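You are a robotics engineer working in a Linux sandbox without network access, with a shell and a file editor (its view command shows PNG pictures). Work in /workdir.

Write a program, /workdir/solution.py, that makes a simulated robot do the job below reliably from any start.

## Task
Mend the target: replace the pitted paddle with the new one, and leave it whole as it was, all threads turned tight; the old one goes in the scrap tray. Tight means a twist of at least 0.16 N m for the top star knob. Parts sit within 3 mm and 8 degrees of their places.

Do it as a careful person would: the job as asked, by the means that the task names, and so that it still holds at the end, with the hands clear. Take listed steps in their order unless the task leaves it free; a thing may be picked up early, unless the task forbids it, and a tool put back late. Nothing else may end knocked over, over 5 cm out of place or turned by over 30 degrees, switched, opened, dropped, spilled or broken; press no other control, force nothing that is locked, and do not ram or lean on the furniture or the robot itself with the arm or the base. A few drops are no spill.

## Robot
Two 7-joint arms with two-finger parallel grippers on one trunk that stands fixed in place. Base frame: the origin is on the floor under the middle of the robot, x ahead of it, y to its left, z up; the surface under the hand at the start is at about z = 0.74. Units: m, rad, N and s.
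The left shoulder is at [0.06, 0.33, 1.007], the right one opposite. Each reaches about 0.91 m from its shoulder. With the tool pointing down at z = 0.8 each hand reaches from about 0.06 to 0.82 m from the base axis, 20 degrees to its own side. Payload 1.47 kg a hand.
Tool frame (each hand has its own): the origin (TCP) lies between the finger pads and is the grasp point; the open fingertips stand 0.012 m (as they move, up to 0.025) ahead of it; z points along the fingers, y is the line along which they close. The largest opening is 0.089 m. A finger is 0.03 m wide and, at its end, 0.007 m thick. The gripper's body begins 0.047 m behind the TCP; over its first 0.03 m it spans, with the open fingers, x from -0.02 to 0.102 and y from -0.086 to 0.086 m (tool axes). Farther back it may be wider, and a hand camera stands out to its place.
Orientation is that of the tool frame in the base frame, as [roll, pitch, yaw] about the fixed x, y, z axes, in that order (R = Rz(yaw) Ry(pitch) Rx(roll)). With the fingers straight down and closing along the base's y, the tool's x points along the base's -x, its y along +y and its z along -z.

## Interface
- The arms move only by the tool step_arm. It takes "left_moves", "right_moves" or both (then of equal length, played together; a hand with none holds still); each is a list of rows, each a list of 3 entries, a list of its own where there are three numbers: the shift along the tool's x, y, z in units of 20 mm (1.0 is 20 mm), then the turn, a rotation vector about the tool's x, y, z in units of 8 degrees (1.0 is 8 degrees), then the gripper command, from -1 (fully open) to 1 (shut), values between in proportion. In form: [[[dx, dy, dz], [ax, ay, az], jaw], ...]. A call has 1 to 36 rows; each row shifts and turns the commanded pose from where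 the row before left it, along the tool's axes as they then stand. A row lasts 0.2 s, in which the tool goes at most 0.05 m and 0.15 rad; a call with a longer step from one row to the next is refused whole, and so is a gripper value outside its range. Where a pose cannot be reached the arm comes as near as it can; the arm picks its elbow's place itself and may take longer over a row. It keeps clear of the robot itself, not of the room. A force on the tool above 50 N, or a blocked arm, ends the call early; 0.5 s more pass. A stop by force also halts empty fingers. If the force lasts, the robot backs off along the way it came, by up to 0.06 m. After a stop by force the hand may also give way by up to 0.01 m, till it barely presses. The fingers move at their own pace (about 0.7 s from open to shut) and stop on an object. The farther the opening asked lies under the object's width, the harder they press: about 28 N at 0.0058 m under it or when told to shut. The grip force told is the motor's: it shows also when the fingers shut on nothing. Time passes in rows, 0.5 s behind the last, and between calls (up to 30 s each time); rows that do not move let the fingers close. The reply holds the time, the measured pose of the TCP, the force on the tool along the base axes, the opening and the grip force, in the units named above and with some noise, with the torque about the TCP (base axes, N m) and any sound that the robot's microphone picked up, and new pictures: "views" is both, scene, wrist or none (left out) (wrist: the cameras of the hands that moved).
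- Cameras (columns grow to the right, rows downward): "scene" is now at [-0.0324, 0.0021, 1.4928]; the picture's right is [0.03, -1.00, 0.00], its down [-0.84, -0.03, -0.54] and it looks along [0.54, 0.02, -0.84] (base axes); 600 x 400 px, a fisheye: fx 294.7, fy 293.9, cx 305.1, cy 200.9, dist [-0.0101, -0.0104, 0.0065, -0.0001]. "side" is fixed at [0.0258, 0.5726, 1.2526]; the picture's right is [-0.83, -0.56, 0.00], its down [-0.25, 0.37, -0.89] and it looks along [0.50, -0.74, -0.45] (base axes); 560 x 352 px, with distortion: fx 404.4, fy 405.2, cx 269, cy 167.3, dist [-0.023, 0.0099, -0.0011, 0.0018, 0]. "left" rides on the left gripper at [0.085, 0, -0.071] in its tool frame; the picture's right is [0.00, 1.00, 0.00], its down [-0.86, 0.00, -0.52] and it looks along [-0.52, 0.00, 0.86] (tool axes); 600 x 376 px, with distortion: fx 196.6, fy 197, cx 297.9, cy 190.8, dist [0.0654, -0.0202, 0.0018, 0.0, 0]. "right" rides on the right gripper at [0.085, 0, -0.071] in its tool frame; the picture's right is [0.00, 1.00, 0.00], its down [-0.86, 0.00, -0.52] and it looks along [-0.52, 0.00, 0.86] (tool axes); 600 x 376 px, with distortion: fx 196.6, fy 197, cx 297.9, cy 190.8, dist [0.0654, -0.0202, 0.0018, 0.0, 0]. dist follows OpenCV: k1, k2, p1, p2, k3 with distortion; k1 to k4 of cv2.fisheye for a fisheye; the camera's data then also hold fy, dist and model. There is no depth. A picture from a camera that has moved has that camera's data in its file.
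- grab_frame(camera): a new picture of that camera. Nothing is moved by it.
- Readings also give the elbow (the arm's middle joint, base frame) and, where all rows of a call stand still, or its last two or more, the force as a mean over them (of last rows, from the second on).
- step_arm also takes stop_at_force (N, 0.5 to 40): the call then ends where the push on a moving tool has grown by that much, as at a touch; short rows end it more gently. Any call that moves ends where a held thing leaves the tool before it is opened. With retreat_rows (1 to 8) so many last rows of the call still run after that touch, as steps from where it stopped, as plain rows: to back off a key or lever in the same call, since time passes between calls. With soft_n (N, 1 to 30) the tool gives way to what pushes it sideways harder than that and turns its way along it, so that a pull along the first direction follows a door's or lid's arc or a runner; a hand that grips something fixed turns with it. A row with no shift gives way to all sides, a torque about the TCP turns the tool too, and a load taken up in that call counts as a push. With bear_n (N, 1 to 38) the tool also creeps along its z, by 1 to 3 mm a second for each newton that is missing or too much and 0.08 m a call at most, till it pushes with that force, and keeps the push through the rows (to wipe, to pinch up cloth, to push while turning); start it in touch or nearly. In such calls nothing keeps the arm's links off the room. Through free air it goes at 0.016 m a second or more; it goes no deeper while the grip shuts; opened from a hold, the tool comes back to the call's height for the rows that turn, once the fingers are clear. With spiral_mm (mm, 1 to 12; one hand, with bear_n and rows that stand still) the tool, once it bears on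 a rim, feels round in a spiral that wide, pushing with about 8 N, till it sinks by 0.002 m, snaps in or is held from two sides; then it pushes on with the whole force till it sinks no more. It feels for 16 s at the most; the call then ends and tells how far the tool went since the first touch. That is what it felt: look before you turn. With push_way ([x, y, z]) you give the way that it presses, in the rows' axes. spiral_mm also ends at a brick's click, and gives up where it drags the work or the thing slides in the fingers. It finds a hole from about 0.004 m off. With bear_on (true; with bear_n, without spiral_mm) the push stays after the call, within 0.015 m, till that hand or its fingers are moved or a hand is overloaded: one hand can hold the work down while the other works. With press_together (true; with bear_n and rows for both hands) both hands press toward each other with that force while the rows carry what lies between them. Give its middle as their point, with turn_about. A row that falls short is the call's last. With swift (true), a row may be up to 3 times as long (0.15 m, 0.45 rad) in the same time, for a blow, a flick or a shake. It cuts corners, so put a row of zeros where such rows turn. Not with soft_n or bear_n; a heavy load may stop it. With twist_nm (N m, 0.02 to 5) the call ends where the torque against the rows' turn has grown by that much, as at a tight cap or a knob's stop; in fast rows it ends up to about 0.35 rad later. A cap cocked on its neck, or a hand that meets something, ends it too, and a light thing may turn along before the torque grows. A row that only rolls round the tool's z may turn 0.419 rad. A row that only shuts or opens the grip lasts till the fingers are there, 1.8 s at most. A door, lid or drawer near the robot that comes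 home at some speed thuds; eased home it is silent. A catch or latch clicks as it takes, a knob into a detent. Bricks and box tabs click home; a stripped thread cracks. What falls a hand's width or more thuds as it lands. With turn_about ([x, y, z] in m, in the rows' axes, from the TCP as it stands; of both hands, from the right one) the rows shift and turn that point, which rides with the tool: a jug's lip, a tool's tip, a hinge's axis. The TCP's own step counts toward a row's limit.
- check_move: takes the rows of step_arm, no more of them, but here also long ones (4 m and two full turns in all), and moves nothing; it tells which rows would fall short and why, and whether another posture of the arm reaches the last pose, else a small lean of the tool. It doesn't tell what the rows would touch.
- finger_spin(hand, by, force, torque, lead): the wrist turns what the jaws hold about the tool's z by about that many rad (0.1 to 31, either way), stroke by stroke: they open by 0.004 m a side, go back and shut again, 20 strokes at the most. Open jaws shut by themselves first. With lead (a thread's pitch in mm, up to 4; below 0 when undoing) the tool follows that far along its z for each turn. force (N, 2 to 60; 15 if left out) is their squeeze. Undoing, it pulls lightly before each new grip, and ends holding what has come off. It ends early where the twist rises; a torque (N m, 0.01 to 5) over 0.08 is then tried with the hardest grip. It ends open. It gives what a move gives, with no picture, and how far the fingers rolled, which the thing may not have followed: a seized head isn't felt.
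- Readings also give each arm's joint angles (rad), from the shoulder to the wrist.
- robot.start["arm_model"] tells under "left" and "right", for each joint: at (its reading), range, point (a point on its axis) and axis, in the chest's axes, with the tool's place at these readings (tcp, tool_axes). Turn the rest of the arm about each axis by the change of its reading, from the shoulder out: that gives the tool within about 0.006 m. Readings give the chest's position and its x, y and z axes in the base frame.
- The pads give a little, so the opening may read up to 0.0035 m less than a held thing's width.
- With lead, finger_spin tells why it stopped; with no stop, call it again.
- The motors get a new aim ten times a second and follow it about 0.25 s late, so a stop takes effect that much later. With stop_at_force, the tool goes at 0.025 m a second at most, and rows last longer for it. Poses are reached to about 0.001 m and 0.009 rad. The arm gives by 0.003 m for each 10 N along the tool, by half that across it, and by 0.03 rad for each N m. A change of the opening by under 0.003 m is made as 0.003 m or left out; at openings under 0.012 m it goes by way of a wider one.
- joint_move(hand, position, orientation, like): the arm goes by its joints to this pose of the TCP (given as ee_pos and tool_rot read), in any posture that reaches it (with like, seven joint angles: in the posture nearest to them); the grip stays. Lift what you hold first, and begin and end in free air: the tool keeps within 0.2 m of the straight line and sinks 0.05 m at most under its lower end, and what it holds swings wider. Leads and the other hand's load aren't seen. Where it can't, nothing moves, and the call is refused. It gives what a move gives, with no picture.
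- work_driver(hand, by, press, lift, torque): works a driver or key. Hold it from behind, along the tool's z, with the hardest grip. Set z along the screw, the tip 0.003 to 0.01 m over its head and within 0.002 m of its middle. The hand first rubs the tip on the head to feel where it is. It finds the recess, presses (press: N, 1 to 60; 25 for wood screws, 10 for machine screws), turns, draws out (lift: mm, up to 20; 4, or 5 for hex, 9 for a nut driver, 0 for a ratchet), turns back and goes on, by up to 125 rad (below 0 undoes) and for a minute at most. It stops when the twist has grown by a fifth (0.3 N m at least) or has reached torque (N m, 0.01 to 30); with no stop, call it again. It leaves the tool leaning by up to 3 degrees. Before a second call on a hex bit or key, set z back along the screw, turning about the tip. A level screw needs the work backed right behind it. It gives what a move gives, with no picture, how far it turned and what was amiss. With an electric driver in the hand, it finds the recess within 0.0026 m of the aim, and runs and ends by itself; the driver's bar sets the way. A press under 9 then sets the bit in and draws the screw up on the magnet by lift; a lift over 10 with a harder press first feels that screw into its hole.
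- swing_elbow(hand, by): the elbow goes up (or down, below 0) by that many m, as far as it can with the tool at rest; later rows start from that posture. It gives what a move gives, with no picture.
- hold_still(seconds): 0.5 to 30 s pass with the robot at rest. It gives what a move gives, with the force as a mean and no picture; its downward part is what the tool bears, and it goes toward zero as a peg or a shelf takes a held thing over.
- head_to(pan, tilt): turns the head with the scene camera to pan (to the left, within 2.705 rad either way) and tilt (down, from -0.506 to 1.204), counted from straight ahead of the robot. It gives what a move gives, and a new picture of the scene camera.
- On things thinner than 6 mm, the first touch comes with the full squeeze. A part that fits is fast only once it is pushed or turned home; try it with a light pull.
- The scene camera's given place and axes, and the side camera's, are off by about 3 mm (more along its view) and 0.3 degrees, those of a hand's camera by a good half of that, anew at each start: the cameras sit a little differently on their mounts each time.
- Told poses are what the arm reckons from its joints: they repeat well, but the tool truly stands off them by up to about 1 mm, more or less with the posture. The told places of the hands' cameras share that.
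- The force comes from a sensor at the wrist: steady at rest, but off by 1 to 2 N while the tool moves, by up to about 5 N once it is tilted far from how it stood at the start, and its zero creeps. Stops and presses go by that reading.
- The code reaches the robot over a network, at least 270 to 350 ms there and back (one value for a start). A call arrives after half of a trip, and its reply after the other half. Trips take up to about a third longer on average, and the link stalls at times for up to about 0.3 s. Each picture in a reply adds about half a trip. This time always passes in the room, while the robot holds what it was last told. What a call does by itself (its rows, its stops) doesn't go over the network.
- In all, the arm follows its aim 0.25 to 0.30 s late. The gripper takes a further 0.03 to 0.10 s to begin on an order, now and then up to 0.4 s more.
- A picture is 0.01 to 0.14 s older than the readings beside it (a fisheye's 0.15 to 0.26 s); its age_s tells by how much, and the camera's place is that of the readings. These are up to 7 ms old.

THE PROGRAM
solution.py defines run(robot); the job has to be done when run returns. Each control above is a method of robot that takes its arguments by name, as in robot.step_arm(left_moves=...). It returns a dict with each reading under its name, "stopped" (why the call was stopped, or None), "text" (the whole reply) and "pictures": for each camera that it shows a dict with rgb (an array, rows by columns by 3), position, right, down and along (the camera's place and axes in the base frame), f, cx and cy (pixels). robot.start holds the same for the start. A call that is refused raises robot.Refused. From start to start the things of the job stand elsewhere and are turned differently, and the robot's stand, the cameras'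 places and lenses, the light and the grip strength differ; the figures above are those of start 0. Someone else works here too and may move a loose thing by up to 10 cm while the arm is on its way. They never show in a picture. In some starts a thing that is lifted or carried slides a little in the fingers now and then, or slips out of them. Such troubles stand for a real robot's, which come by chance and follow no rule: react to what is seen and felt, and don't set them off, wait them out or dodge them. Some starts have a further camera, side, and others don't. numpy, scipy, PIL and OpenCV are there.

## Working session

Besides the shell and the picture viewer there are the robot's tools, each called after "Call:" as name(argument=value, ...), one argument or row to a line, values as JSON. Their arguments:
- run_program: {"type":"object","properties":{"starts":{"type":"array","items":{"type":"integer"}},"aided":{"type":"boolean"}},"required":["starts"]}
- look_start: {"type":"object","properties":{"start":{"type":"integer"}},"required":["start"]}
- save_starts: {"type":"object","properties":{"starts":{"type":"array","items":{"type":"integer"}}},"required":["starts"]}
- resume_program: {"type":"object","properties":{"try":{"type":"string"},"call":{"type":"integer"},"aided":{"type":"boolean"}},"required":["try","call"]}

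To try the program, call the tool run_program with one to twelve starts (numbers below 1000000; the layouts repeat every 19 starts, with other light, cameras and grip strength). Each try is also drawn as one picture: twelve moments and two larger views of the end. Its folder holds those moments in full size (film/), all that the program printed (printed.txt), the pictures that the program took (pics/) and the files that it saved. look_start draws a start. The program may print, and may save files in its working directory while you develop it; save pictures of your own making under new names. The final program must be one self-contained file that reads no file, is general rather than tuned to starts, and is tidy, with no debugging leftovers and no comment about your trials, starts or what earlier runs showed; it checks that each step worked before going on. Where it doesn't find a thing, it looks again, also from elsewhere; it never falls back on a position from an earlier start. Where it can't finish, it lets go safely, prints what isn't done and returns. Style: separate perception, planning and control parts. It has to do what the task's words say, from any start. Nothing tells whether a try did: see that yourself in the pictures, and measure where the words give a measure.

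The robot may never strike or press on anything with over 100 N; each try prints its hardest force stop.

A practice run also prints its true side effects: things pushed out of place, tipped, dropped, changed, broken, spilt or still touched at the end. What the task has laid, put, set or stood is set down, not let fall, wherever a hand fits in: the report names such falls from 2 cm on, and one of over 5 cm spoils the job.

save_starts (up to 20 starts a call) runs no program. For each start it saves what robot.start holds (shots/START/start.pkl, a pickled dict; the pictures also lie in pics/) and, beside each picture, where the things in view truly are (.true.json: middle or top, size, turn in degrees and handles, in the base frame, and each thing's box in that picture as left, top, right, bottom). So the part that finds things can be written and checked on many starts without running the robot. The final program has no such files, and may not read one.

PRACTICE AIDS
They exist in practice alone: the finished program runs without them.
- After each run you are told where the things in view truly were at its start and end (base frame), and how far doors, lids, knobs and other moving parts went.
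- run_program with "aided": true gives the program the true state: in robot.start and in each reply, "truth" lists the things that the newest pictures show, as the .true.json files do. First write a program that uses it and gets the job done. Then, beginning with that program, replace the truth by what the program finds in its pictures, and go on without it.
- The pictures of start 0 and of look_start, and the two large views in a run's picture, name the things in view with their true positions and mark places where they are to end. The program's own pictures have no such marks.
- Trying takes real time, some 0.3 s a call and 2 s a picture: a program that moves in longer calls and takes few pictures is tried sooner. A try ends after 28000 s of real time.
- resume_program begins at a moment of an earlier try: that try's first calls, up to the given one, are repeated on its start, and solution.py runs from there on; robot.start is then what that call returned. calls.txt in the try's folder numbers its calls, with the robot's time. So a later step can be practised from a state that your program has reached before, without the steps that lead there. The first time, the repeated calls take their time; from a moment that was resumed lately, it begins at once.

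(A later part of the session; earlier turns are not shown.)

```bash
cd /workdir && ls && wc -l src/*.py && cat build.sh && cat src/70_job.py
```

```text
__pycache__
build.sh
dev
dump.py
fallback_v2.py
fallback_v3.py
fallback_v4.py
pics
runs
shots
solution.py
src
src_v1
start0
  203 src/10_geometry.py
  121 src/20_models.py
  135 src/30_views.py
  130 src/35_fit.py
  133 src/40_search.py
  216 src/45_scene.py
  276 src/50_planning.py
  155 src/60_control.py
  587 src/70_job.py
 1956 total
#!/bin/sh
cd /workdir; cat src/*.py > solution.py; [ "$1" = dev ] && cat dev/shim.py >> solution.py
[ -n "$2" ] && echo "_RESUME = ('$2', $3)" >> solution.py
[ -n "$EXTRA" ] && cat "$EXTRA" >> solution.py
python3 -m py_compile solution.py; wc -l solution.py


# ============================================================================
# The job
# ============================================================================

SURVEY_HEIGHT = 1.10
SURVEY_POSES = (0.32, -0.36, -15), (0.33, 0.0, 0), (0.54, -0.06, 180), (0.55, -0.42, 180)
RIGHT_REST = pointing_down((0.32, -0.36, SURVEY_HEIGHT), -15)
RIGHT_POSTURE = [1.1, -0.6, -0.4, 2.0, -0.3, 1.7, -2.4]
LEFT_POSTURE = [0.8, -0.3, -0.2, 1.8, 0.0, 1.6, -2.5]
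LEFT_REST = pointing_down((0.38, 0.48, 1.12), 0)
MEETING = level(0.45, -0.03, 1.02, 90)
DISC_UPRIGHT = MEETING @ shift(DISC_AT + 0.017) @ turn(Y, -90)
DISC_FLAT = DISC_UPRIGHT @ turn(Z, 90)
STROKE, BRISK, GENTLE, TIGHT = 280.0, 12.0, 6.0, 0.215
GIVE, IN_LINE = 0.00012, 2.0
ATTEMPTS = 8


class Job:
    def __init__(self, robot):
        self.robot = robot
        self.right, self.left = Arm(robot, "right"), Arm(robot, "left")
        self.scene = Scene()
        self.held, self.grip, self.grasp, self.passed = None, None, None, None
        self.mislaid, self.doubted, self.failed_grasps = set(), set(), []
        self.knob_tight, self.leeway = True, np.zeros(3)

    def steps(self):
        return [("find the target and the new paddle", self.prepare),
                ("unscrew the knob", lambda: self.take_off("knob")),
                ("take off the yellow paddle", lambda: self.take_off("yellow paddle")),
                ("take off the sleeve", lambda: self.take_off("upper sleeve")),
                ("put the pitted paddle in the scrap tray", lambda: self.scrap("pitted paddle")),
                ("put on the new paddle", lambda: self.put_on("new paddle")),
                ("put back the sleeve", lambda: self.put_on("upper sleeve")),
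                ("put back the yellow paddle", lambda: self.put_on("yellow paddle")),
                ("screw the knob on tight", self.screw_on),
                ("check the scrap tray", self.inspect_tray),
                ("check the target", self.inspect_target)]

    def do(self):
        """Works through the steps; returns those that are not done."""
        steps = self.steps()
        while steps and self.attempt(*steps[0]):
            steps.pop(0)
        self.mislaid.clear()
        self.attempt("let go and draw back", self.withdraw)
        return [title for title, _ in steps]

    def attempt(self, title, step):
        for _ in range(ATTEMPTS):
            try:
                self.recover()
                for name in KINDS:
                    if name in self.mislaid:
                        self.locate(name)
                step()
                return True
            except (Setback, self.robot.Refused) as trouble:
                print(f"Trying to {title}: {trouble}")
        return False

    def recover(self):
        """Gives up a part that has left the hand or is caught, and brings the hand up with care."""
        right = self.right
        if self.passed:
            self.empty_left()
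        self.send_left_home()
        if self.held:
            self.scene.put(self.held, right.pose @ self.grip)
            if not self.grasp.fits(right.width) or self.held == "knob" and "knob" in self.scene.stack:
                self.abandon()
        if right.place[2] < TRAVEL - 0.01:
            if self.grasp and not self.held:
                right.grip(self.grasp.opening)
            if not right.rise(TRAVEL, (6, 9)) and right.stopped != OUT_OF_REACH:
                if self.held:
                    self.abandon()
                raise Setback("the hand is caught")
        if right.strayed or right.contorted:
            self.unwind()

    def unwind(self):
        """Draws the right hand up and inward, and gives the arm its usual posture again."""
        right = self.right
        inward = (RIGHT_REST - right.aim)[:2, 3] / 4
        if not right.feel(shift(*inward, SURVEY_HEIGHT - right.aim[2, 3]) @ right.aim, 6):
            right.reposture(RIGHT_REST, RIGHT_POSTURE)

    def abandon(self):
        self.mislaid.add(self.held)
        self.let_go()

    def withdraw(self):
        if self.held:
            self.park()
        self.right.travel(RIGHT_REST)

    # ---- Looking ----

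    def view(self):
        view = View(self.right.picture(), self.scene.mount, self.right.body)
        if self.held:
            self.scene.put(self.held, self.right.pose @ self.grip)
        return view

    def view_from(self, place, yaw):
        place = within_reach(place)
        if self.scene.backdrop:
            place[2] = np.clip(self.scene.backdrop.height(place) + 0.12, place[2], SURVEY_HEIGHT)
        self.right.travel(pointing_down(place, yaw))
        return self.view()

    def survey(self, ahead=0.0):
        """Views of the whole table, from its near side and from its far side."""
        return [self.view_from((x + ahead, y, SURVEY_HEIGHT), yaw) for x, y, yaw in SURVEY_POSES]

    def circle_stand(self):
        place = (*self.scene.post(0)[:2], TRAVEL)
        yaws = [bearing(place) - turned for turned in (25, 125, 225)]
        return [self.view_from(place, yaw) for yaw in sorted(yaws, key=lambda yaw: abs(yaw - self.right.yaw))]

    def look_near(self, name, middle, turned, also=()):
        """Searches round a place with two views from either side of it."""
        yaw = bearing(middle) - 20 - turned
        views = [self.view_from(carry(level(*middle[:2], TRAVEL, yaw), (0, side, 0)), yaw) for side in (-0.07, 0.07)]
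        area = [(value - 0.2, value + 0.2) for value in middle[:2]]
        return self.scene.choose(name, [*also, *self.scene.candidates(name, views, area)], views)

    def locate(self, name):
        """Finds a thing anew: on the post or round its last place, and then all over the table."""
        scene = self.scene
        on_post = []
        if name in SEATS and name in scene.things:
            on_post = [level(*scene.seat(name)[:2, 3], height, heading(scene.pose(name)))
                       for height in (scene.seat(name)[2, 3], scene.post(POST_TOP + 0.01)[2])]
        if not any(self.look_near(name, middle, turned, on_post)
                   for turned, ahead in ((0, 0.0), (120, 0.06)) for middle in self.likely_places(name, ahead)):
            raise Setback(f"the {name} is not to be found")
        self.mislaid.discard(name)
        self.doubted.add(name)

    def likely_places(self, name, ahead):
        """Where to look for a thing: at its last place and all over the table; a doubted place comes last."""
        last = [self.scene.things[name].middle] if name in self.scene.things else []
        if name not in self.doubted:
            yield from last
        for pose in self.scene.candidates(name, self.survey(ahead))[:3]:
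            yield carry(pose, KINDS[name].shape.middle)
        if name in self.doubted:
            yield from last

    def watch(self):
        """A view in which the stand must still be in its place."""
        view = self.view()
        if self.scene.has_left("stand", view):
            self.mislaid.add("stand")
            raise Setback("the stand is not where it was")
        return view

    def confirm(self, name, views):
        if not self.scene.confirm(name, views):
            self.mislaid.add(name)
            raise Setback(f"the {name} is not where it was")

    def check_grip(self, view):
        """Measures how the held part lies in the fingers."""
        if not self.grasp.fits(self.right.width):
            raise Setback(f"the {self.held} is not in the fingers")
        grip = self.scene.grip_on(self.held, view, self.right.pose, self.grip)
        if grip is not None:
            self.grip = grip

    def prepare(self):
        scene = self.scene
        self.left.reposture(LEFT_REST, LEFT_POSTURE)
        self.right.reposture(RIGHT_REST, RIGHT_POSTURE)
        for ahead in (0.0, 0.06, 0.12):
            views = self.survey(ahead)
            if scene.find_stand(views) and scene.calibrate(self.circle_stand()):
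                break
        else:
            raise Setback("the target is not to be found")
        for view in views:
            view.pose = view.told @ scene.mount
        for name in ("tray", "new paddle", "block"):
            scene.choose(name, scene.candidates(name, views), views)
        scene.map_table(views)
        for name in ("tray", "new paddle"):
            if name not in scene.things:
                self.locate(name)

    # ---- Handling parts ----

    def planned_grasp(self, name, clutter=()):
        self.grasp = choose_grasp(self.scene, name, self.right.yaw, clutter, self.failed_grasps)
        if self.grasp is None:
            self.mislaid.add(name)
            raise Setback(f"there is no room to grip the {name}")
        return grip_frame(self.scene, name) @ self.grasp.local

    def go_above(self, tool, opening=None):
        target = overhead(tool)
        if opening not in (None, self.right.opening) or not np.allclose(target, self.right.aim, atol=1e-4):
            self.right.travel(target, opening)

    def close_on(self, name):
        """Looks at a part from above and from close by, and shuts the fingers on it."""
        scene = self.scene
        tool = self.planned_grasp(name)
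        self.go_above(pointing_down(within_reach(tool[:3, 3]), tool_yaw(tool)), self.grasp.opening)
        views, clutter = [self.watch()], []
        if name in scene.stack:
            self.confirm("stand", views)
        self.confirm(name, views)
        if name not in scene.stack:
            self.hover(self.planned_grasp(name), 0.06)
            views.append(self.view())
            scene.update_block(scene.things[name].place, views)
            if name in self.doubted:
                scene.choose(name, [scene.pose(name)], views)
            self.confirm(name, views)
            clutter = [Clutter(views, scene.besides(), scene.things[name].place)]
        tool = self.planned_grasp(name, clutter)
        self.failed_grasps.append(self.grasp)
        self.hover(tool, 0.03 if name in scene.stack else 0.04)
        if not self.reach_for(tool):
            self.mislaid.add(name)
            raise Setback(f"the fingers did not get hold of the {name}")
        self.held, self.grip, self.failed_grasps = name, inv(self.grasp.local), []
        self.doubted.discard(name)

    def reach_for(self, tool):
        """Feels the last of the way to a grasp and shuts the fingers; tells whether they have the part."""
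        right = self.right
        if right.feel(right.trimmed(tool), 4) and np.linalg.norm(right.place - tool[:3, 3]) > 0.002:
            return False
        right.grip(0.0)
        return self.grasp.fits(right.width)

    def hover(self, tool, distance):
        """Brings the open hand to a distance short of a grasp."""
        right, target = self.right, tool @ shift(z=-distance)
        if abs(wrist_yaw(target) - right.yaw) > 25 or np.linalg.norm((target - right.aim)[:2, 3]) > 0.03:
            self.go_above(target, self.grasp.opening)
        if abs(right.opening - self.grasp.opening) > 0.002:
            right.grip(self.grasp.opening)
        right.move(target, 0.03)

    def lift(self):
        """Draws the held part straight up, slowly till it is clear of what was round it."""
        right, name = self.right, self.held
        rise = 0.02
        if name in self.scene.stack:
            rise = self.scene.post(POST_TOP + 0.004 + KINDS[name].half)[2] - (right.aim @ self.grip)[2, 3]
        height = right.aim[2, 3] + max(rise, 0.004)
        if not (right.rise(height, (5,)) or self.grasp.fits(right.width) and right.rise(height, (9,))):
            self.abandon()
            raise Setback(f"the {name} is caught or has slipped")
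        self.go_above(right.aim)
        self.scene.put(name, right.pose @ self.grip)
        if not self.grasp.fits(right.width):
            raise Setback(f"the {name} did not come along")

    def grip_deeper(self):
        """Takes a part that the fingertips only just hold to a place close by with more room, and grips it anew."""
        right, name = self.right, self.held
        step = short_carry(self.scene, name, right.aim, self.grasp.opening)
        if step is not None and not right.feel(shift(z=LOW_CARRY) @ right.aim, 5):
            moved = step @ right.aim @ self.grip
            self.lower(level(*moved[:2, 3], 0, heading(moved)) @ resting(name, self.grip))
            self.close_on(name)

    def pick(self, name):
        if self.held != name:
            self.close_on(name)
            if self.grasp.depth < FIRM_DEPTH and name not in self.scene.stack:
                self.grip_deeper()
            if name == "knob" and name in self.scene.stack:
                self.unscrew()
            self.lift()

    def let_go(self):
        name, self.held = self.held, None
        self.scene.put(name, self.right.pose @ self.grip)
        self.right.grip(self.grasp.opening)

    def leave(self, name, pose):
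        """Opens the hand, draws it out along the fingers, and makes sure that the part has stayed at that pose."""
        right = self.right
        self.let_go()
        self.scene.put(name, pose)
        right.move(right.aim @ shift(z=-0.05), 0.02)
        if name in self.scene.stack:
            self.go_above(right.aim)
        self.confirm(name, [self.view()])
        self.go_above(right.aim)

    def set_down(self, pose):
        self.go_above(pose @ inv(self.grip))
        self.lower(pose)

    def lower(self, pose):
        right, name, tool = self.right, self.held, pose @ inv(self.grip)
        right.move(shift(z=LOW_CARRY) @ tool, 0.035)
        if not right.feel(shift(z=0.008) @ tool, 3):
            right.feel(shift(z=-0.012) @ tool, 2, 0.002)
        if not right.stopped or right.place[2] > tool[2, 3] + 0.007:
            self.scene.bare[self.scene.plan.cells(carry(pose, extent(name)))] = False
            raise Setback(f"the {name} did not come down on a clear surface")
        self.leave(name, pose)

    def park(self):
        scene, name = self.scene, self.held
        for _ in range(4):
            pose = choose_spot(scene, name, self.grip, self.grasp.opening, self.right.yaw)
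            if pose is None:
                break
            self.go_above(pose @ inv(self.grip))
            view = self.watch()
            self.check_grip(view)
            scene.mark_clutter(view, scene.things[name])
            if spot_is_free(scene, name, pose):
                return self.set_down(pose)
        scene.map_table(self.survey())
        raise Setback(f"there is no free place for the {name}")

    def take_off(self, name):
        if name in self.scene.stack or self.held == name:
            self.pick(name)
            self.park()

    def in_tray(self, name):
        corners = carry(inv(self.scene.pose("tray")) @ self.scene.pose(name), KINDS[name].shape.corners)
        return np.all(np.abs(corners[:, :2]) < TRAY_HALF) and corners[:, 2].min() < TRAY_FLOOR + 0.008

    def scrap(self, name):
        scene = self.scene
        if self.held == name or not self.in_tray(name):
            self.pick(name)
            self.go_above(spot_in_tray(scene, name, self.grip) @ inv(self.grip))
            view = self.watch()
            self.check_grip(view)
            self.confirm("tray", [view])
            self.set_down(spot_in_tray(scene, name, self.grip))
            self.confirm("tray", [self.view()])
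        if not self.in_tray(name):
            raise Setback(f"the {name} does not lie in the tray")

    def pass_to_left(self):
        """Gives a paddle that was picked up flat to the left hand, which takes its disc and rolls it upright."""
        right, left, name = self.right, self.left, self.held
        flat = max((MEETING @ turn(X, roll) for roll in (-90, 90)), key=lambda pose: tilt(pose @ inv(self.grip)))
        right.travel(flat @ inv(self.grip))
        self.check_grip(self.view())
        right.move(flat @ inv(self.grip))
        left.opening = 0.03
        left.move(DISC_FLAT @ shift(z=-0.07))
        if left.feel(DISC_FLAT, 4):
            raise Setback(f"the left hand met something on its way to the {name}")
        left.grip(0.0)
        if not left.pinches:
            raise Setback(f"the left hand missed the {name}")
        self.let_go()
        self.passed = name
        right.move(right.aim @ shift(z=-0.065))
        left.move(DISC_UPRIGHT)
        self.scene.put(name, MEETING)

    def take_from_left(self):
        right, left, scene, name = self.right, self.left, self.scene, self.passed
        self.grasp = min(grasps_for(name, MEETING, True), key=lambda grasp: grasp.cost)
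        for _ in range(3):
            right.travel(scene.pose(name) @ self.grasp.local @ shift(z=-0.06), self.grasp.opening)
            view = self.view()
            view.hands.append(left.body)
            if not scene.confirm(name, [view]):
                continue
            if self.reach_for(scene.pose(name) @ self.grasp.local):
                self.held, self.grip, self.passed = name, inv(self.grasp.local), None
                return self.send_left_home()
            right.grip(self.grasp.opening)
        raise Setback(f"the {name} cannot be taken from the left hand")

    def empty_left(self):
        """The left hand lowers what it holds onto a free place, and lets go."""
        left, name = self.left, self.passed
        self.right.move(shift(z=SURVEY_HEIGHT - self.right.aim[2, 3]) @ self.right.aim)
        self.right.travel(RIGHT_REST)
        spot = choose_spot(self.scene, name, inv(self.grasp.local), 0.03, 0)
        if left.pinches and spot is not None:
            above = pointing_down((*carry(spot, (DISC_AT / 2, 0, 0))[:2], MEETING[2, 3]), heading(spot) % 180 - 90)
            left.move(above)
            left.feel(shift(z=TABLE + DISC_AT - above[2, 3]) @ above, 3)
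            left.grip(0.03)
            left.move(above, 0.015)
            self.scene.put(name, spot)
        self.passed = None
        self.mislaid.add(name)

    def send_left_home(self):
        left = self.left
        if left.opening < OPEN and gap(left.aim, LEFT_REST)[0] > 0.01:
            left.grip(0.03)
            left.move(left.aim @ shift(z=-0.08))
            left.reposture(LEFT_REST, LEFT_POSTURE)

    # ---- Work at the post ----

    def bring_over_post(self, name):
        """Fetches a part and holds it over the post, upright; returns the pose in which it will sit."""
        scene = self.scene
        self.pick(name)
        if self.grasp.makeshift or needs_righting(name, self.grip):
            self.park()
            self.mislaid.add(name)
            raise Setback(f"the {name} lay awkwardly and has to be picked up anew")
        if is_paddle(name) and abs(self.grip[2, 2]) < 0.5:
            self.pass_to_left()
            self.take_from_left()
        for looked in (False, True):
            seat = scene.seat(name)
            if not is_paddle(name):
                seat = spun(seat, bearing(seat[:3, 3]) - 15 - tool_yaw(seat @ inv(self.grip)))
            if not looked:
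                self.go_above(seat @ inv(self.grip))
                view = self.watch()
                self.check_grip(view)
                self.confirm("stand", [view])
        return seat

    def slide_on(self, seat, slack):
        """Lowers the held part onto the post as far as its seat, or as far as the post lets the palm come."""
        right, top = self.right, self.scene.post(POST_TOP)[2]
        seated = seat @ inv(self.grip)
        entry = top + KINDS[self.held].half - seat[2, 3]
        short = top - PALM + 0.003 + 0.021 * np.sin(np.radians(tilt(seated))) - seated[2, 3]
        right.move(shift(z=entry + 0.014) @ seated, 0.015)
        right.feel(right.trimmed(shift(z=entry + 0.004) @ seated), 3)
        forces = [4, 7, 10]
        while True:
            before = right.place[2]
            right.feel(shift(z=seated[2, 3] + max(short, -0.005) - right.aim[2, 3]) @ right.aim, 3)
            if right.place[2] < seated[2, 3] + max(short, 0) + slack:
                return
            on_rim = right.place[2] > seated[2, 3] + entry - 0.005
            if on_rim or right.place[2] > before - 0.002:
                if not forces:
                    raise Setback(f"the {self.held} does not go down the post")
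                right.seek_hole(forces.pop(0), 4 if on_rim else 1.5)

    def put_on(self, name):
        if self.held == name or name not in self.scene.stack:
            seat = self.bring_over_post(name)
            self.slide_on(seat, 0.003)
            self.watch()
            self.leave(name, seat)
        if name not in self.scene.stack:
            raise Setback(f"the {name} is not on the post")
        if is_paddle(name):
            self.true_up(name)

    def askew(self, name):
        return abs(wrap(heading(self.scene.pose(name)) - heading(self.scene.seat(name))))

    def true_up(self, name):
        """Swings a paddle on the post back into line, by closing the fingers on its disc where it belongs."""
        right, scene = self.right, self.scene
        if self.askew(name) < IN_LINE:
            return
        swing = np.clip(wrap(heading(scene.seat(name)) - heading(scene.pose(name))), -20, 20)
        line = level(*scene.seat(name)[:3, 3], heading(scene.pose(name)) + swing)
        tool = line @ shift(DISC_AT, 0, tip_reach(0.0)) @ turn(Z, 180) @ DOWN
        self.go_above(tool, 0.07)
        if not right.feel(tool, 3):
            right.grip(0.013)
            right.grip(0.005)
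            right.grip(0.02)
            scene.put(name, line)
        self.go_above(line @ turn(Z, 180) @ shift(z=0.03) @ DOWN)
        self.confirm(name, [self.view()])
        if self.askew(name) > 1.5 * IN_LINE:
            raise Setback(f"the {name} is not in line yet")

    def regrip_knob(self, yaw):
        """Lets go of the knob, turns the hand to a yaw, and grips again on the post's axis."""
        right, axis = self.right, self.ease_axis()
        start = pointing_down((*axis[:2], right.aim[2, 3]), right.yaw)
        poses = [right.aim] + right.line(right.aim, start) + right.arc(start, yaw - right.yaw, right.ROLL)
        poses += poses[-1:] * 2
        right.run(poses, [self.grasp.girth + 0.012] * (len(poses) - 1) + [0.0])
        if not self.grasp.fits(right.width):
            raise Setback("the knob is not between the fingers")
        self.ease_axis()

    def ease_axis(self):
        """The axis about which to turn the knob; it gives way to the sideways push that the hand feels."""
        self.leeway = np.clip(self.leeway + GIVE * self.right.force * (1, 1, 0), -0.003, 0.003)
        return self.scene.post(0) + self.leeway

    def comes_off(self):
        """Tries the gripped knob with a light pull."""
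        right, before, height = self.right, self.right.aim, self.right.place[2]
        for _ in range(1 + (right.force[2] > 1.5)):
            right.feel(shift(z=0.007) @ before, 3, 0.0015)
            if right.place[2] > height + 0.003:
                return True
        right.move(before)
        return False

    def unscrew(self):
        """Turns the knob stroke by stroke, till a light pull lifts it."""
        right = self.right
        last, turned = bearing(right.place) - 15, 0.0
        self.knob_tight = False
        while turned < 2 * THREAD_TURNS * 360:
            stroke = max(last - right.yaw, 0)
            seized = right.follow(right.arc(right.aim, stroke, BRISK, THREAD_PITCH),
                                  twist_nm=0.2 if turned > 90 else 0.5)
            turned += stroke
            if self.comes_off():
                return
            if seized:
                break
            self.regrip_knob(last - STROKE)
        raise Setback("the knob does not come off")

    def screw_on(self):
        right, scene, name = self.right, self.scene, "knob"
        seat = self.bring_over_post(name)
        start = shift(z=scene.post(POST_TOP - THREAD_LEAD_IN + KNOB_HALF)[2] - seat[2, 3]) @ seat
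        self.slide_on(start, 0.002)
        turned, hitches, full = 0.0, 0, THREAD_TURNS * 360
        while turned < 1.5 * full and hitches < 3 and not self.knob_tight:
            yaw, step = right.yaw, BRISK if 0 < turned < full - 180 - STROKE else GENTLE
            stopped = right.follow(right.arc(right.aim, -STROKE, step)[:36], bear_n=3, twist_nm=0.1)
            turned, hitches = turned + yaw - right.yaw, hitches + stopped
            self.regrip_knob(bearing(right.place) - 15)
            self.knob_tight = stopped and turned > 0.75 * full and self.tighten()
        if not self.knob_tight:
            raise Setback("the knob does not run down its thread")
        self.let_go()
        scene.put(name, scene.seat(name))
        self.go_above(right.aim)

    def tighten(self):
        """Turns the gripped knob on in small steps, till the twist is well over what counts as tight."""
        right = self.right
        right.follow([right.aim] * 8, [self.grasp.girth + 0.012] * 8)
        unloaded, twists = right.torque, [0.0]
        right.grip(0.0)
        for step in range(20):
            right.follow(right.arc(right.aim, -2.0, 2.0) * 4)
            twists.append(right.torque - unloaded)
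            if np.mean(twists[-2:]) > TIGHT:
                return True
            if step > 5 and twists[-1] < 0.05:
                break
        return False

    def inspect_tray(self):
        if not self.held:
            middle = self.scene.things["tray"].place
            view = self.view_from((*middle[:2], TRAVEL), bearing(middle) - 25)
            self.confirm("tray", [view])
            self.confirm("pitted paddle", [view])
        self.scrap("pitted paddle")

    def inspect_target(self):
        scene = self.scene
        if not scene.calibrate(self.circle_stand()):
            self.mislaid.add("stand")
            raise Setback("the stand is not where it was")
        for name in ("new paddle", "yellow paddle"):
            self.true_up(name)
        for name in AS_MENDED:
            if (name not in scene.stack or abs(scene.pose(name)[2, 3] - scene.seat(name)[2, 3]) > 0.003
                    or is_paddle(name) and self.askew(name) > 8):
                raise Setback(f"the {name} is not in its place")


def run(robot):
    undone = Job(robot).do()
    if undone:
        print("Not done: " + "; ".join(undone))
```

```bash
cd /workdir && cat src/10_geometry.py src/20_models.py src/60_control.py
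```

```text
import functools
import itertools

import cv2
import numpy as np
from scipy import ndimage
from scipy.spatial import KDTree
from scipy.spatial.transform import Rotation

# ============================================================================
# Geometry: poses are 4 x 4 matrices, lengths are metres, angles are degrees
# ============================================================================

X, Y, Z = np.eye(3)


def shift(x=0.0, y=0.0, z=0.0):
    pose = np.eye(4)
    pose[:3, 3] = x, y, z
    return pose


def turn(axis, degrees=1.0):
    pose = np.eye(4)
    pose[:3, :3] = Rotation.from_rotvec(np.radians(degrees) * np.asarray(axis, float)).as_matrix()
    return pose


def twist(values):
    """A small motion, given as three shifts and a rotation vector."""
    return shift(*values[:3]) @ turn(values[3:])


def untwist(pose):
    return np.r_[pose[:3, 3], Rotation.from_matrix(pose[:3, :3]).as_rotvec(degrees=True)]


def inv(pose):
    return np.linalg.inv(pose)


def carry(pose, points):
    return np.asarray(points, float) @ pose[:3, :3].T + pose[:3, 3]


def unit(vectors):
    return vectors / np.maximum(np.linalg.norm(vectors, axis=-1, keepdims=True), 1e-12)


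def wrap(degrees):
    return (degrees + 180.0) % 360.0 - 180.0


def heading(pose):
    """The compass direction of a pose's x axis."""
    return np.degrees(np.arctan2(pose[1, 0], pose[0, 0]))


def tilt(pose):
    """The angle between a pose's z axis and the vertical."""
    return np.degrees(np.arccos(np.clip(pose[2, 2], -1.0, 1.0)))


def level(x, y, z, yaw=0.0):
    return shift(x, y, z) @ turn(Z, yaw)


def spun(pose, degrees):
    """A pose turned on the spot about the vertical."""
    return level(*pose[:3, 3], degrees) @ shift(*-pose[:3, 3]) @ pose


def gap(a, b):
    """Distance and angle between two poses."""
    step = untwist(inv(a) @ b)
    return np.linalg.norm(step[:3]), np.linalg.norm(step[3:])


def blend(a, b, share):
    pose = a @ turn(untwist(inv(a) @ b)[3:], share)
    pose[:3, 3] = a[:3, 3] + share * (b[:3, 3] - a[:3, 3])
    return pose


class Prism:
    """A convex polygon drawn out along z, of one material (its tint)."""

    FACES = 34

    def __init__(self, polygon, low, high, tint, place=np.eye(4)):
        count = len(polygon)
        below = np.c_[polygon, np.full(count, low)]
        above = np.c_[polygon, np.full(count, high)]
        sides = unit(np.cross(np.roll(below, -1, 0) - below, Z))
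        normals = np.vstack([sides, Z, -Z]) @ place[:3, :3].T
        below, above = carry(place, below), carry(place, above)
        offsets = np.sum(normals * np.vstack([below, above[0], below[0]]), 1)
        spare = self.FACES - count - 2
        self.normals = np.vstack([normals, np.tile(normals[0], (spare, 1))])
        self.offsets = np.r_[offsets, np.full(spare, offsets[0])]
        side = np.arange(count)
        self.starts = np.vstack([above, below, below])
        self.ends = np.vstack([np.roll(above, -1, 0), np.roll(below, -1, 0), above])
        self.between = np.c_[np.tile(side, 3), np.r_[np.repeat([count, count + 1], count), np.roll(side, 1)]]
        self.corners = np.vstack([below, above])
        self.middle = self.corners.mean(0)
        self.tint = tint

    def skin(self, spacing):
        """Points spread over the prism's surface."""
        def run(start, end):
            return np.linspace(start, end, 2 + int(np.linalg.norm(end - start, axis=-1).max() / spacing)).reshape(-1, 3)

        rings = np.split(self.corners, 2)
        rims = [np.vstack([run(a, b) for a, b in zip(ring, np.roll(ring, -1, 0))]) for ring in rings]
        points = np.vstack([run(*rims)] + [run(rim, rim.mean(0)) for rim in rims])
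        return points[np.unique(np.round(points / spacing * 1.5), axis=0, return_index=True)[1]]


def box(xs, ys, zs, tint, place=np.eye(4)):
    (x0, x1), (y0, y1) = sorted(xs), sorted(ys)
    return Prism(np.array([[x0, y0], [x1, y0], [x1, y1], [x0, y1]]), *zs, tint, place)


def cylinder(radius, low, high, tint, place=np.eye(4)):
    angles = np.linspace(0, 2 * np.pi, Prism.FACES - 2, endpoint=False)
    return Prism(1.003 * radius * np.c_[np.cos(angles), np.sin(angles)], low, high, tint, place)


class Shape:
    """A rigid thing made of prisms."""

    def __init__(self, prisms):
        self.prisms = prisms
        self.normals = np.array([p.normals for p in prisms])
        self.offsets = np.array([p.offsets for p in prisms])
        self.corners = np.vstack([p.corners for p in prisms])
        self.tints = np.array([p.tint for p in prisms])
        self.middle = (self.corners.min(0) + self.corners.max(0)) / 2
        self.radius = np.linalg.norm(self.corners - self.middle, axis=1).max()

    def cast(self, eye, rays):
        """For each ray from the eye: how far it goes to the shape, and the tint that it meets."""
        slope = (rays @ self.normals.reshape(-1, 3).T).reshape(len(rays), *self.offsets.shape)
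        slope[np.abs(slope) < 1e-9] = 1e-9
        reach = (self.offsets - self.normals @ eye) / slope
        enter = np.where(slope < 0, reach, -np.inf).max(2)
        leave = np.where(slope > 0, reach, np.inf).min(2)
        enter[(enter > leave) | (enter < 0)] = np.inf
        return enter.min(1), np.where(np.isfinite(enter.min(1)), self.tints[enter.argmin(1)], "")

    def distance(self, points):
        """How far points lie outside the shape, at the least."""
        return np.min([(points @ p.normals.T - p.offsets).max(1) for p in self.prisms], 0)

    def outline(self, eye, spacing):
        """Points on the outlines of the prisms as the eye sees them, with outward directions and tints."""
        points, outward, tints = [], [], []
        for prism in self.prisms:
            facing = (prism.normals @ eye > prism.offsets)[prism.between]
            rim = facing[:, 0] != facing[:, 1]
            if not rim.any():
                continue
            start, run = prism.starts[rim], prism.ends[rim] - prism.starts[rim]
            sight = start + run / 2 - eye
            across = np.cross(run, unit(sight))
            length = np.linalg.norm(across, axis=1) / np.linalg.norm(sight, axis=1)
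            total = np.cumsum(length)
            at = np.arange(spacing / 2, total[-1], spacing)
            edge = np.searchsorted(total, at)
            spots = start[edge] + run[edge] * (1 - (total[edge] - at) / length[edge])[:, None]
            across = unit(across[edge])
            points.append(spots)
            outward.append(across * np.sign(np.sum(across * (spots - prism.middle), 1))[:, None])
            tints += [prism.tint] * len(at)
        return np.vstack(points), np.vstack(outward), np.array(tints, dtype=self.tints.dtype)


class Body:
    """A shape at a pose in the base frame."""

    def __init__(self, shape, pose):
        self.shape, self.pose = shape, pose

    @property
    def place(self):
        return self.pose[:3, 3]

    @property
    def middle(self):
        return carry(self.pose, self.shape.middle)

    @property
    def peak(self):
        corners = carry(self.pose, self.shape.corners)
        return corners[corners[:, 2].argmax()]

    def distance(self, points):
        result = np.linalg.norm(points - self.middle, axis=1) - self.shape.radius
        near = result < 0.05
        if near.any():
            result[near] = self.shape.distance(carry(inv(self.pose), points[near]))
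        return result


# ============================================================================
# Models: the sizes of the things and of the hand
# ============================================================================

TABLE = 0.74
HUB_RADIUS, HUB_HALF, BORE_RADIUS = 0.010, 0.013, 0.005
DISC_AT, DISC_RADIUS, PLATE_HALF, ARM_HALF = 0.068, 0.0222, 0.0015, 0.006
SLEEVE_RADIUS, SLEEVE_HALF, CHAMFER = 0.009, 0.011, 0.0009
KNOB_RADIUS, KNOB_HALF, BOSS_RADIUS = 0.0168, 0.014, 0.009
POST_TOP, THREAD_PITCH, THREAD_LEAD_IN, THREAD_TURNS = 0.172, 0.00125, 0.004, 6.0
TRAY_HALF, TRAY_LIP, TRAY_RIM, TRAY_FLOOR = (0.075, 0.090), 0.004, 0.030, 0.004

OPEN, PALM = 0.0888, 0.047
DOWN = turn(Y, 180)


def both(size):
    return -size, size


def tube(radius, half, tint):
    return [cylinder(radius, *both(half - CHAMFER), tint), cylinder(radius - CHAMFER, *both(half), tint),
            cylinder(BORE_RADIUS, *both(half + 0.00005), "bore")]


class Kind:
    """A sort of thing: its shape, the coloured mark to look for, the ways it can lie, and the turn that repeats it.

    A part that goes on the post has its origin in the middle of its bore, which runs along z. It is 2 * half long
    and girth wide where it is gripped."""

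    def __init__(self, prisms, mark, rests, period=360, half=0.0, girth=0.0, reversible=False):
        self.shape, self.mark = Shape(prisms), Shape(mark)
        self.rests = [shift(z=TABLE) @ rest for rest in rests]
        self.period, self.half, self.girth, self.reversible = period, half, girth, reversible


def paddle_kind(tint):
    blade = [box((HUB_RADIUS - 0.001, DISC_AT - DISC_RADIUS + 0.002), both(PLATE_HALF), both(ARM_HALF), tint),
             cylinder(DISC_RADIUS, *both(PLATE_HALF), tint, shift(DISC_AT) @ turn(X, 90))]
    rests = shift(z=0.014) @ turn(Y, -7), shift(z=HUB_RADIUS) @ turn(Y, 3) @ turn(X, 90)
    rests = [shift(z=raised) @ rest for raised in (0, 0.012) for rest in rests]
    return Kind(tube(HUB_RADIUS, HUB_HALF, "steel") + blade, blade, rests, 360, HUB_HALF, 2 * HUB_RADIUS, True)


def sleeve_kind():
    prisms = tube(SLEEVE_RADIUS, SLEEVE_HALF, "brass")
    rests = shift(z=SLEEVE_HALF), shift(z=SLEEVE_RADIUS) @ turn(Y, 90)
    return Kind(prisms, prisms[:1], rests, 180, SLEEVE_HALF, 2 * SLEEVE_RADIUS, True)


def knob_kind():
    top = KNOB_HALF - 0.0012
    prisms = [cylinder(BOSS_RADIUS, -KNOB_HALF, 0, "black"), cylinder(0.0142, 0, top, "black")]
    prisms += [cylinder(0.005, 0, top, "black", turn(Z, 30 + 60 * i) @ shift(KNOB_RADIUS - 0.005)) for i in range(6)]
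    rests = [shift(z=height) @ turn(Y, lean) for height, lean in ((0.014, 0), (0.014, 180), (0.014, 63), (0.016, 90))]
    return Kind(prisms, prisms, rests, 360, KNOB_HALF, 2 * KNOB_RADIUS)


def stand_kind():
    base = box(both(0.075), both(0.060), (0, 0.010), "black")
    return Kind([base, cylinder(0.009, 0.010, 0.036, "black"), cylinder(0.004, 0.036, POST_TOP, "steel")],
                [base], [np.eye(4)])


def block_kind():
    plate = box(both(0.055), both(0.105), (0, 0.014), "wood")
    pegs = [cylinder(radius, 0.014, top, "wood", shift(-0.035, y))
            for y in (-0.075, 0.0, 0.075) for radius, top in ((0.009, 0.025), (0.0045, 0.050))]
    return Kind([plate] + pegs, [plate], [np.eye(4)], 180)


def tray_kind():
    x, y = TRAY_HALF
    prisms = [box(both(x), both(y), (0, TRAY_FLOOR), "red")]
    for side, (inner, outer, low) in itertools.product((-1, 1), ((0.002, 0, 0), (0.001, TRAY_LIP, TRAY_RIM - 0.003))):
        prisms.append(box((side * (x - inner), side * (x + outer)), both(y), (low, TRAY_RIM), "red"))
        prisms.append(box(both(x), (side * (y - inner), side * (y + outer)), (low, TRAY_RIM), "red"))
    return Kind(prisms, [box(both(x + TRAY_LIP), both(y + TRAY_LIP), (0, TRAY_RIM), "red")], [np.eye(4)], 180)


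KINDS = {"stand": stand_kind(), "block": block_kind(), "tray": tray_kind(), "knob": knob_kind(),
         "white paddle": paddle_kind("white"), "yellow paddle": paddle_kind("yellow"),
         "pitted paddle": paddle_kind("orange"), "new paddle": paddle_kind("orange"),
         "lower sleeve": sleeve_kind(), "upper sleeve": sleeve_kind()}

# Where each part sits on the stand, from the bottom up.
SEATS = {"white paddle": shift(z=0.049), "lower sleeve": shift(z=0.073), "pitted paddle": level(0, 0, 0.097, 180),
         "upper sleeve": shift(z=0.121), "yellow paddle": shift(z=0.145), "knob": shift(z=0.174)}
AS_FOUND = tuple(SEATS)
AS_MENDED = tuple(name.replace("pitted", "new") for name in SEATS)
SEATS["new paddle"] = SEATS["pitted paddle"]


def is_paddle(name):
    return name.endswith("paddle")


def tip_reach(width):
    """How far the fingertips stand ahead of the tool's origin; they swing on a parallel linkage."""
    return np.sqrt(0.055 ** 2 - (width / 2 - 0.009) ** 2) - 0.0297


@functools.lru_cache(maxsize=None)
def hand_shape(width):
    """The two fingers, then the palm, the wrist and the camera's bracket, drawn out backwards."""
    tip, half = tip_reach(width), width / 2
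    finger = np.array([[half, tip], [half, tip - 0.075], [half + 0.042, tip - 0.075], [half + 0.007, tip]])
    upright = turn(Z, 90) @ turn(X, 90)
    return Shape([Prism(finger, *both(0.015), "hand", turn(Z, side) @ upright) for side in (0, 180)] + [
        box(both(0.021), both(half + 0.042), (-0.2, -PALM), "hand"),
        cylinder(0.045, -0.2, -0.077, "hand"),
        box((0.03, 0.103), both(0.035), (-0.2, -PALM), "hand")])


@functools.lru_cache(maxsize=None)
def hand_skin(width):
    prisms = hand_shape(width).prisms
    return np.vstack([p.skin(0.004) for p in prisms[:2]] + [p.skin(0.012) for p in prisms[2:]])


# ============================================================================
# Control: one arm
# ============================================================================

class Setback(Exception):
    """A step went wrong in a way that another attempt may mend."""


OUT_OF_REACH = "out of reach"


class Arm:
    """Moves one hand. The aim is the pose last commanded, from which the next rows start."""

    STRIDE, SWING, ROLL = 0.045, 8.2, 23.5
    UNITS = np.array([0.02] * 3 + [8.0] * 3)
    GRAIN = np.array([0.0001] * 3 + [0.01] * 3)

    def __init__(self, robot, side):
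        self.robot, self.side = robot, side
        self.read(robot.start)
        self.aim, self.opening, self.strayed = self.pose, OPEN, False
        self.lens = inv(self.pose) @ camera_pose(robot.start["pictures"][side])

    def read(self, reply):
        self.pose = shift(*reply[self.side + "_ee_pos"])
        self.pose[:3, :3] = Rotation.from_euler("xyz", reply[self.side + "_tool_rot"]).as_matrix()
        self.width = reply[self.side + "_grip_width"]
        self.force = np.array(reply[self.side + "_contact_force"])
        self.torque = reply[self.side + "_ft_torque"][2]
        self.joints = np.degrees(reply[self.side + "_joint angles"])
        self.stopped = reply.get("stopped") or (OUT_OF_REACH if OUT_OF_REACH in reply.get("text", "") else "")

    @property
    def place(self):
        return self.pose[:3, 3]

    @property
    def body(self):
        return Body(hand_shape(round(self.width, 3)), self.pose)

    @property
    def yaw(self):
        """The right tool's yaw, counted through the turn that its wrist has made."""
        rough = bearing(self.place) - 175 - self.joints[6]
        return rough + wrap(tool_yaw(self.aim) - rough)

    @property
    def contorted(self):
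        """Whether the shoulder has wound itself far toward the ends of its joints."""
        return np.abs(self.joints[[0, 2]]).max() > 100

    def follow(self, poses, openings=None, **options):
        """Goes through the poses, one row each; tells whether the arm stopped short.

        The robot takes a row to the nearest grain, so what is left over is carried into the next row."""
        openings = openings or [self.opening] * len(poses)
        for first in range(0, len(poses), 36):
            start, end, rows = self.aim, self.aim, []
            for pose, opening in zip(poses[first:first + 36], openings[first:]):
                step = np.round(untwist(inv(end) @ pose) / self.GRAIN) * self.GRAIN
                end = end @ twist(step)
                jaw = float(np.clip(1 - 2 * opening / OPEN, -1, 1))
                rows.append((step / self.UNITS).reshape(2, 3).tolist() + [jaw])
            self.read(self.robot.step_arm(**{self.side + "_moves": rows}, **options))
            self.aim, self.opening = end, opening
            if "row's line" in self.stopped:
                way = self.aim[:3, 3] - start[:3, 3]
                self.aim = blend(start, self.aim, (self.place - start[:3, 3]) @ way / max(way @ way, 1e-12))
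            elif self.stopped or "spiral_mm" in options:
                self.aim = self.pose
            elif "bear_n" in options:
                self.aim = shift(z=self.place[2] - self.aim[2, 3] - 0.0003 * options["bear_n"]) @ self.aim
            if "left the tool" in self.stopped:
                raise Setback("the part slipped out of the fingers")
            if self.stopped:
                return True
        return False

    def line(self, start, end, stride=STRIDE):
        distance, angle = gap(start, end)
        count = max(int(np.ceil(max(distance / stride, angle / self.SWING))), 1)
        return [blend(start, end, (i + 1) / count) for i in range(count)]

    def run(self, poses, openings=None):
        """Goes through the poses in free air, and makes up for a small miss."""
        stopped = self.follow(poses, openings)
        if not stopped and 0.0035 < gap(self.pose, poses[-1])[0] < 0.015:
            self.aim = self.pose
            stopped = self.follow(self.line(self.aim, poses[-1]))
        if stopped or gap(self.pose, poses[-1])[0] > 0.006 or gap(self.pose, poses[-1])[1] > 3:
            self.aim, self.strayed = self.pose, True
            raise Setback(f"the {self.side} arm did not get where it was sent")

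    def move(self, target, stride=STRIDE):
        self.run(self.line(self.aim, target, stride))

    def travel(self, target, opening=None):
        """Rises above everything, then crosses to the target, turning the way that the wrist allows."""
        start = overhead(self.aim)
        poses = self.line(self.aim, start) + [start] if gap(start, self.aim)[0] > 0.003 else []
        rising = len(poses)
        first, last = self.yaw, wrist_yaw(target)
        leans = spun(start, -first), spun(target, -last)
        distance, angle = gap(*leans)
        count = max(int(np.ceil(max(distance / self.STRIDE, (angle + abs(last - first)) / self.SWING))), 1)
        for share in np.arange(1, count + 1) / count:
            poses.append(spun(blend(*leans, share), first + share * (last - first)))
        self.run(poses, [self.opening] * rising + [self.opening if opening is None else opening] * count)

    def feel(self, target, force, stride=0.005):
        """Goes slowly toward the target; tells whether it met something on the way."""
        return self.follow(self.line(self.aim, target, stride), stop_at_force=force)

    def rise(self, height, forces):
        """Feels its way straight up to a height, pulling with each force in turn; tells whether it came free."""
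        target = shift(z=height - self.aim[2, 3]) @ self.aim
        return any(not self.feel(target, force) for force in forces)

    def trimmed(self, target):
        """A target moved sideways by as much as the hand now falls short of its aim."""
        return shift(*self.aim[:2, 3] - self.place[:2]) @ target

    def grip(self, opening):
        self.follow([self.aim], [opening])

    @property
    def pinches(self):
        """Whether the shut fingers have a paddle's disc between them."""
        return PLATE_HALF < self.width < 4 * PLATE_HALF

    def seek_hole(self, force, millimetres):
        """Bears down, feels round for the way on, and pushes as far as it goes."""
        self.follow([self.aim] * 5, bear_n=force, spiral_mm=millimetres, push_way=(self.aim[:3, :3].T @ -Z).tolist())

    @staticmethod
    def arc(start, degrees, step, lead=0.0):
        """Poses that turn on the spot about the vertical, sinking by lead in each clockwise turn."""
        angles = np.linspace(0, degrees, max(int(np.ceil(abs(degrees) / step)), 1) + 1)[1:]
        return [shift(z=lead * angle / 360) @ spun(start, angle) for angle in angles]

    def reposture(self, target, like):
        """Goes by the joints, in the posture nearest to the given one."""
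        orientation, self.strayed = Rotation.from_matrix(target[:3, :3]).as_euler("xyz"), False
        self.read(self.robot.joint_move(hand=self.side, position=target[:3, 3].tolist(),
                                        orientation=orientation.tolist(), like=like))
        self.aim = target if gap(self.pose, target)[0] < 0.003 else self.pose

    def picture(self):
        """A picture from the hand's camera, whose place also tells where the hand has come to rest."""
        picture = self.robot.grab_frame(camera=self.side)["pictures"][self.side]
        self.pose = camera_pose(picture) @ inv(self.lens)
        return picture
```

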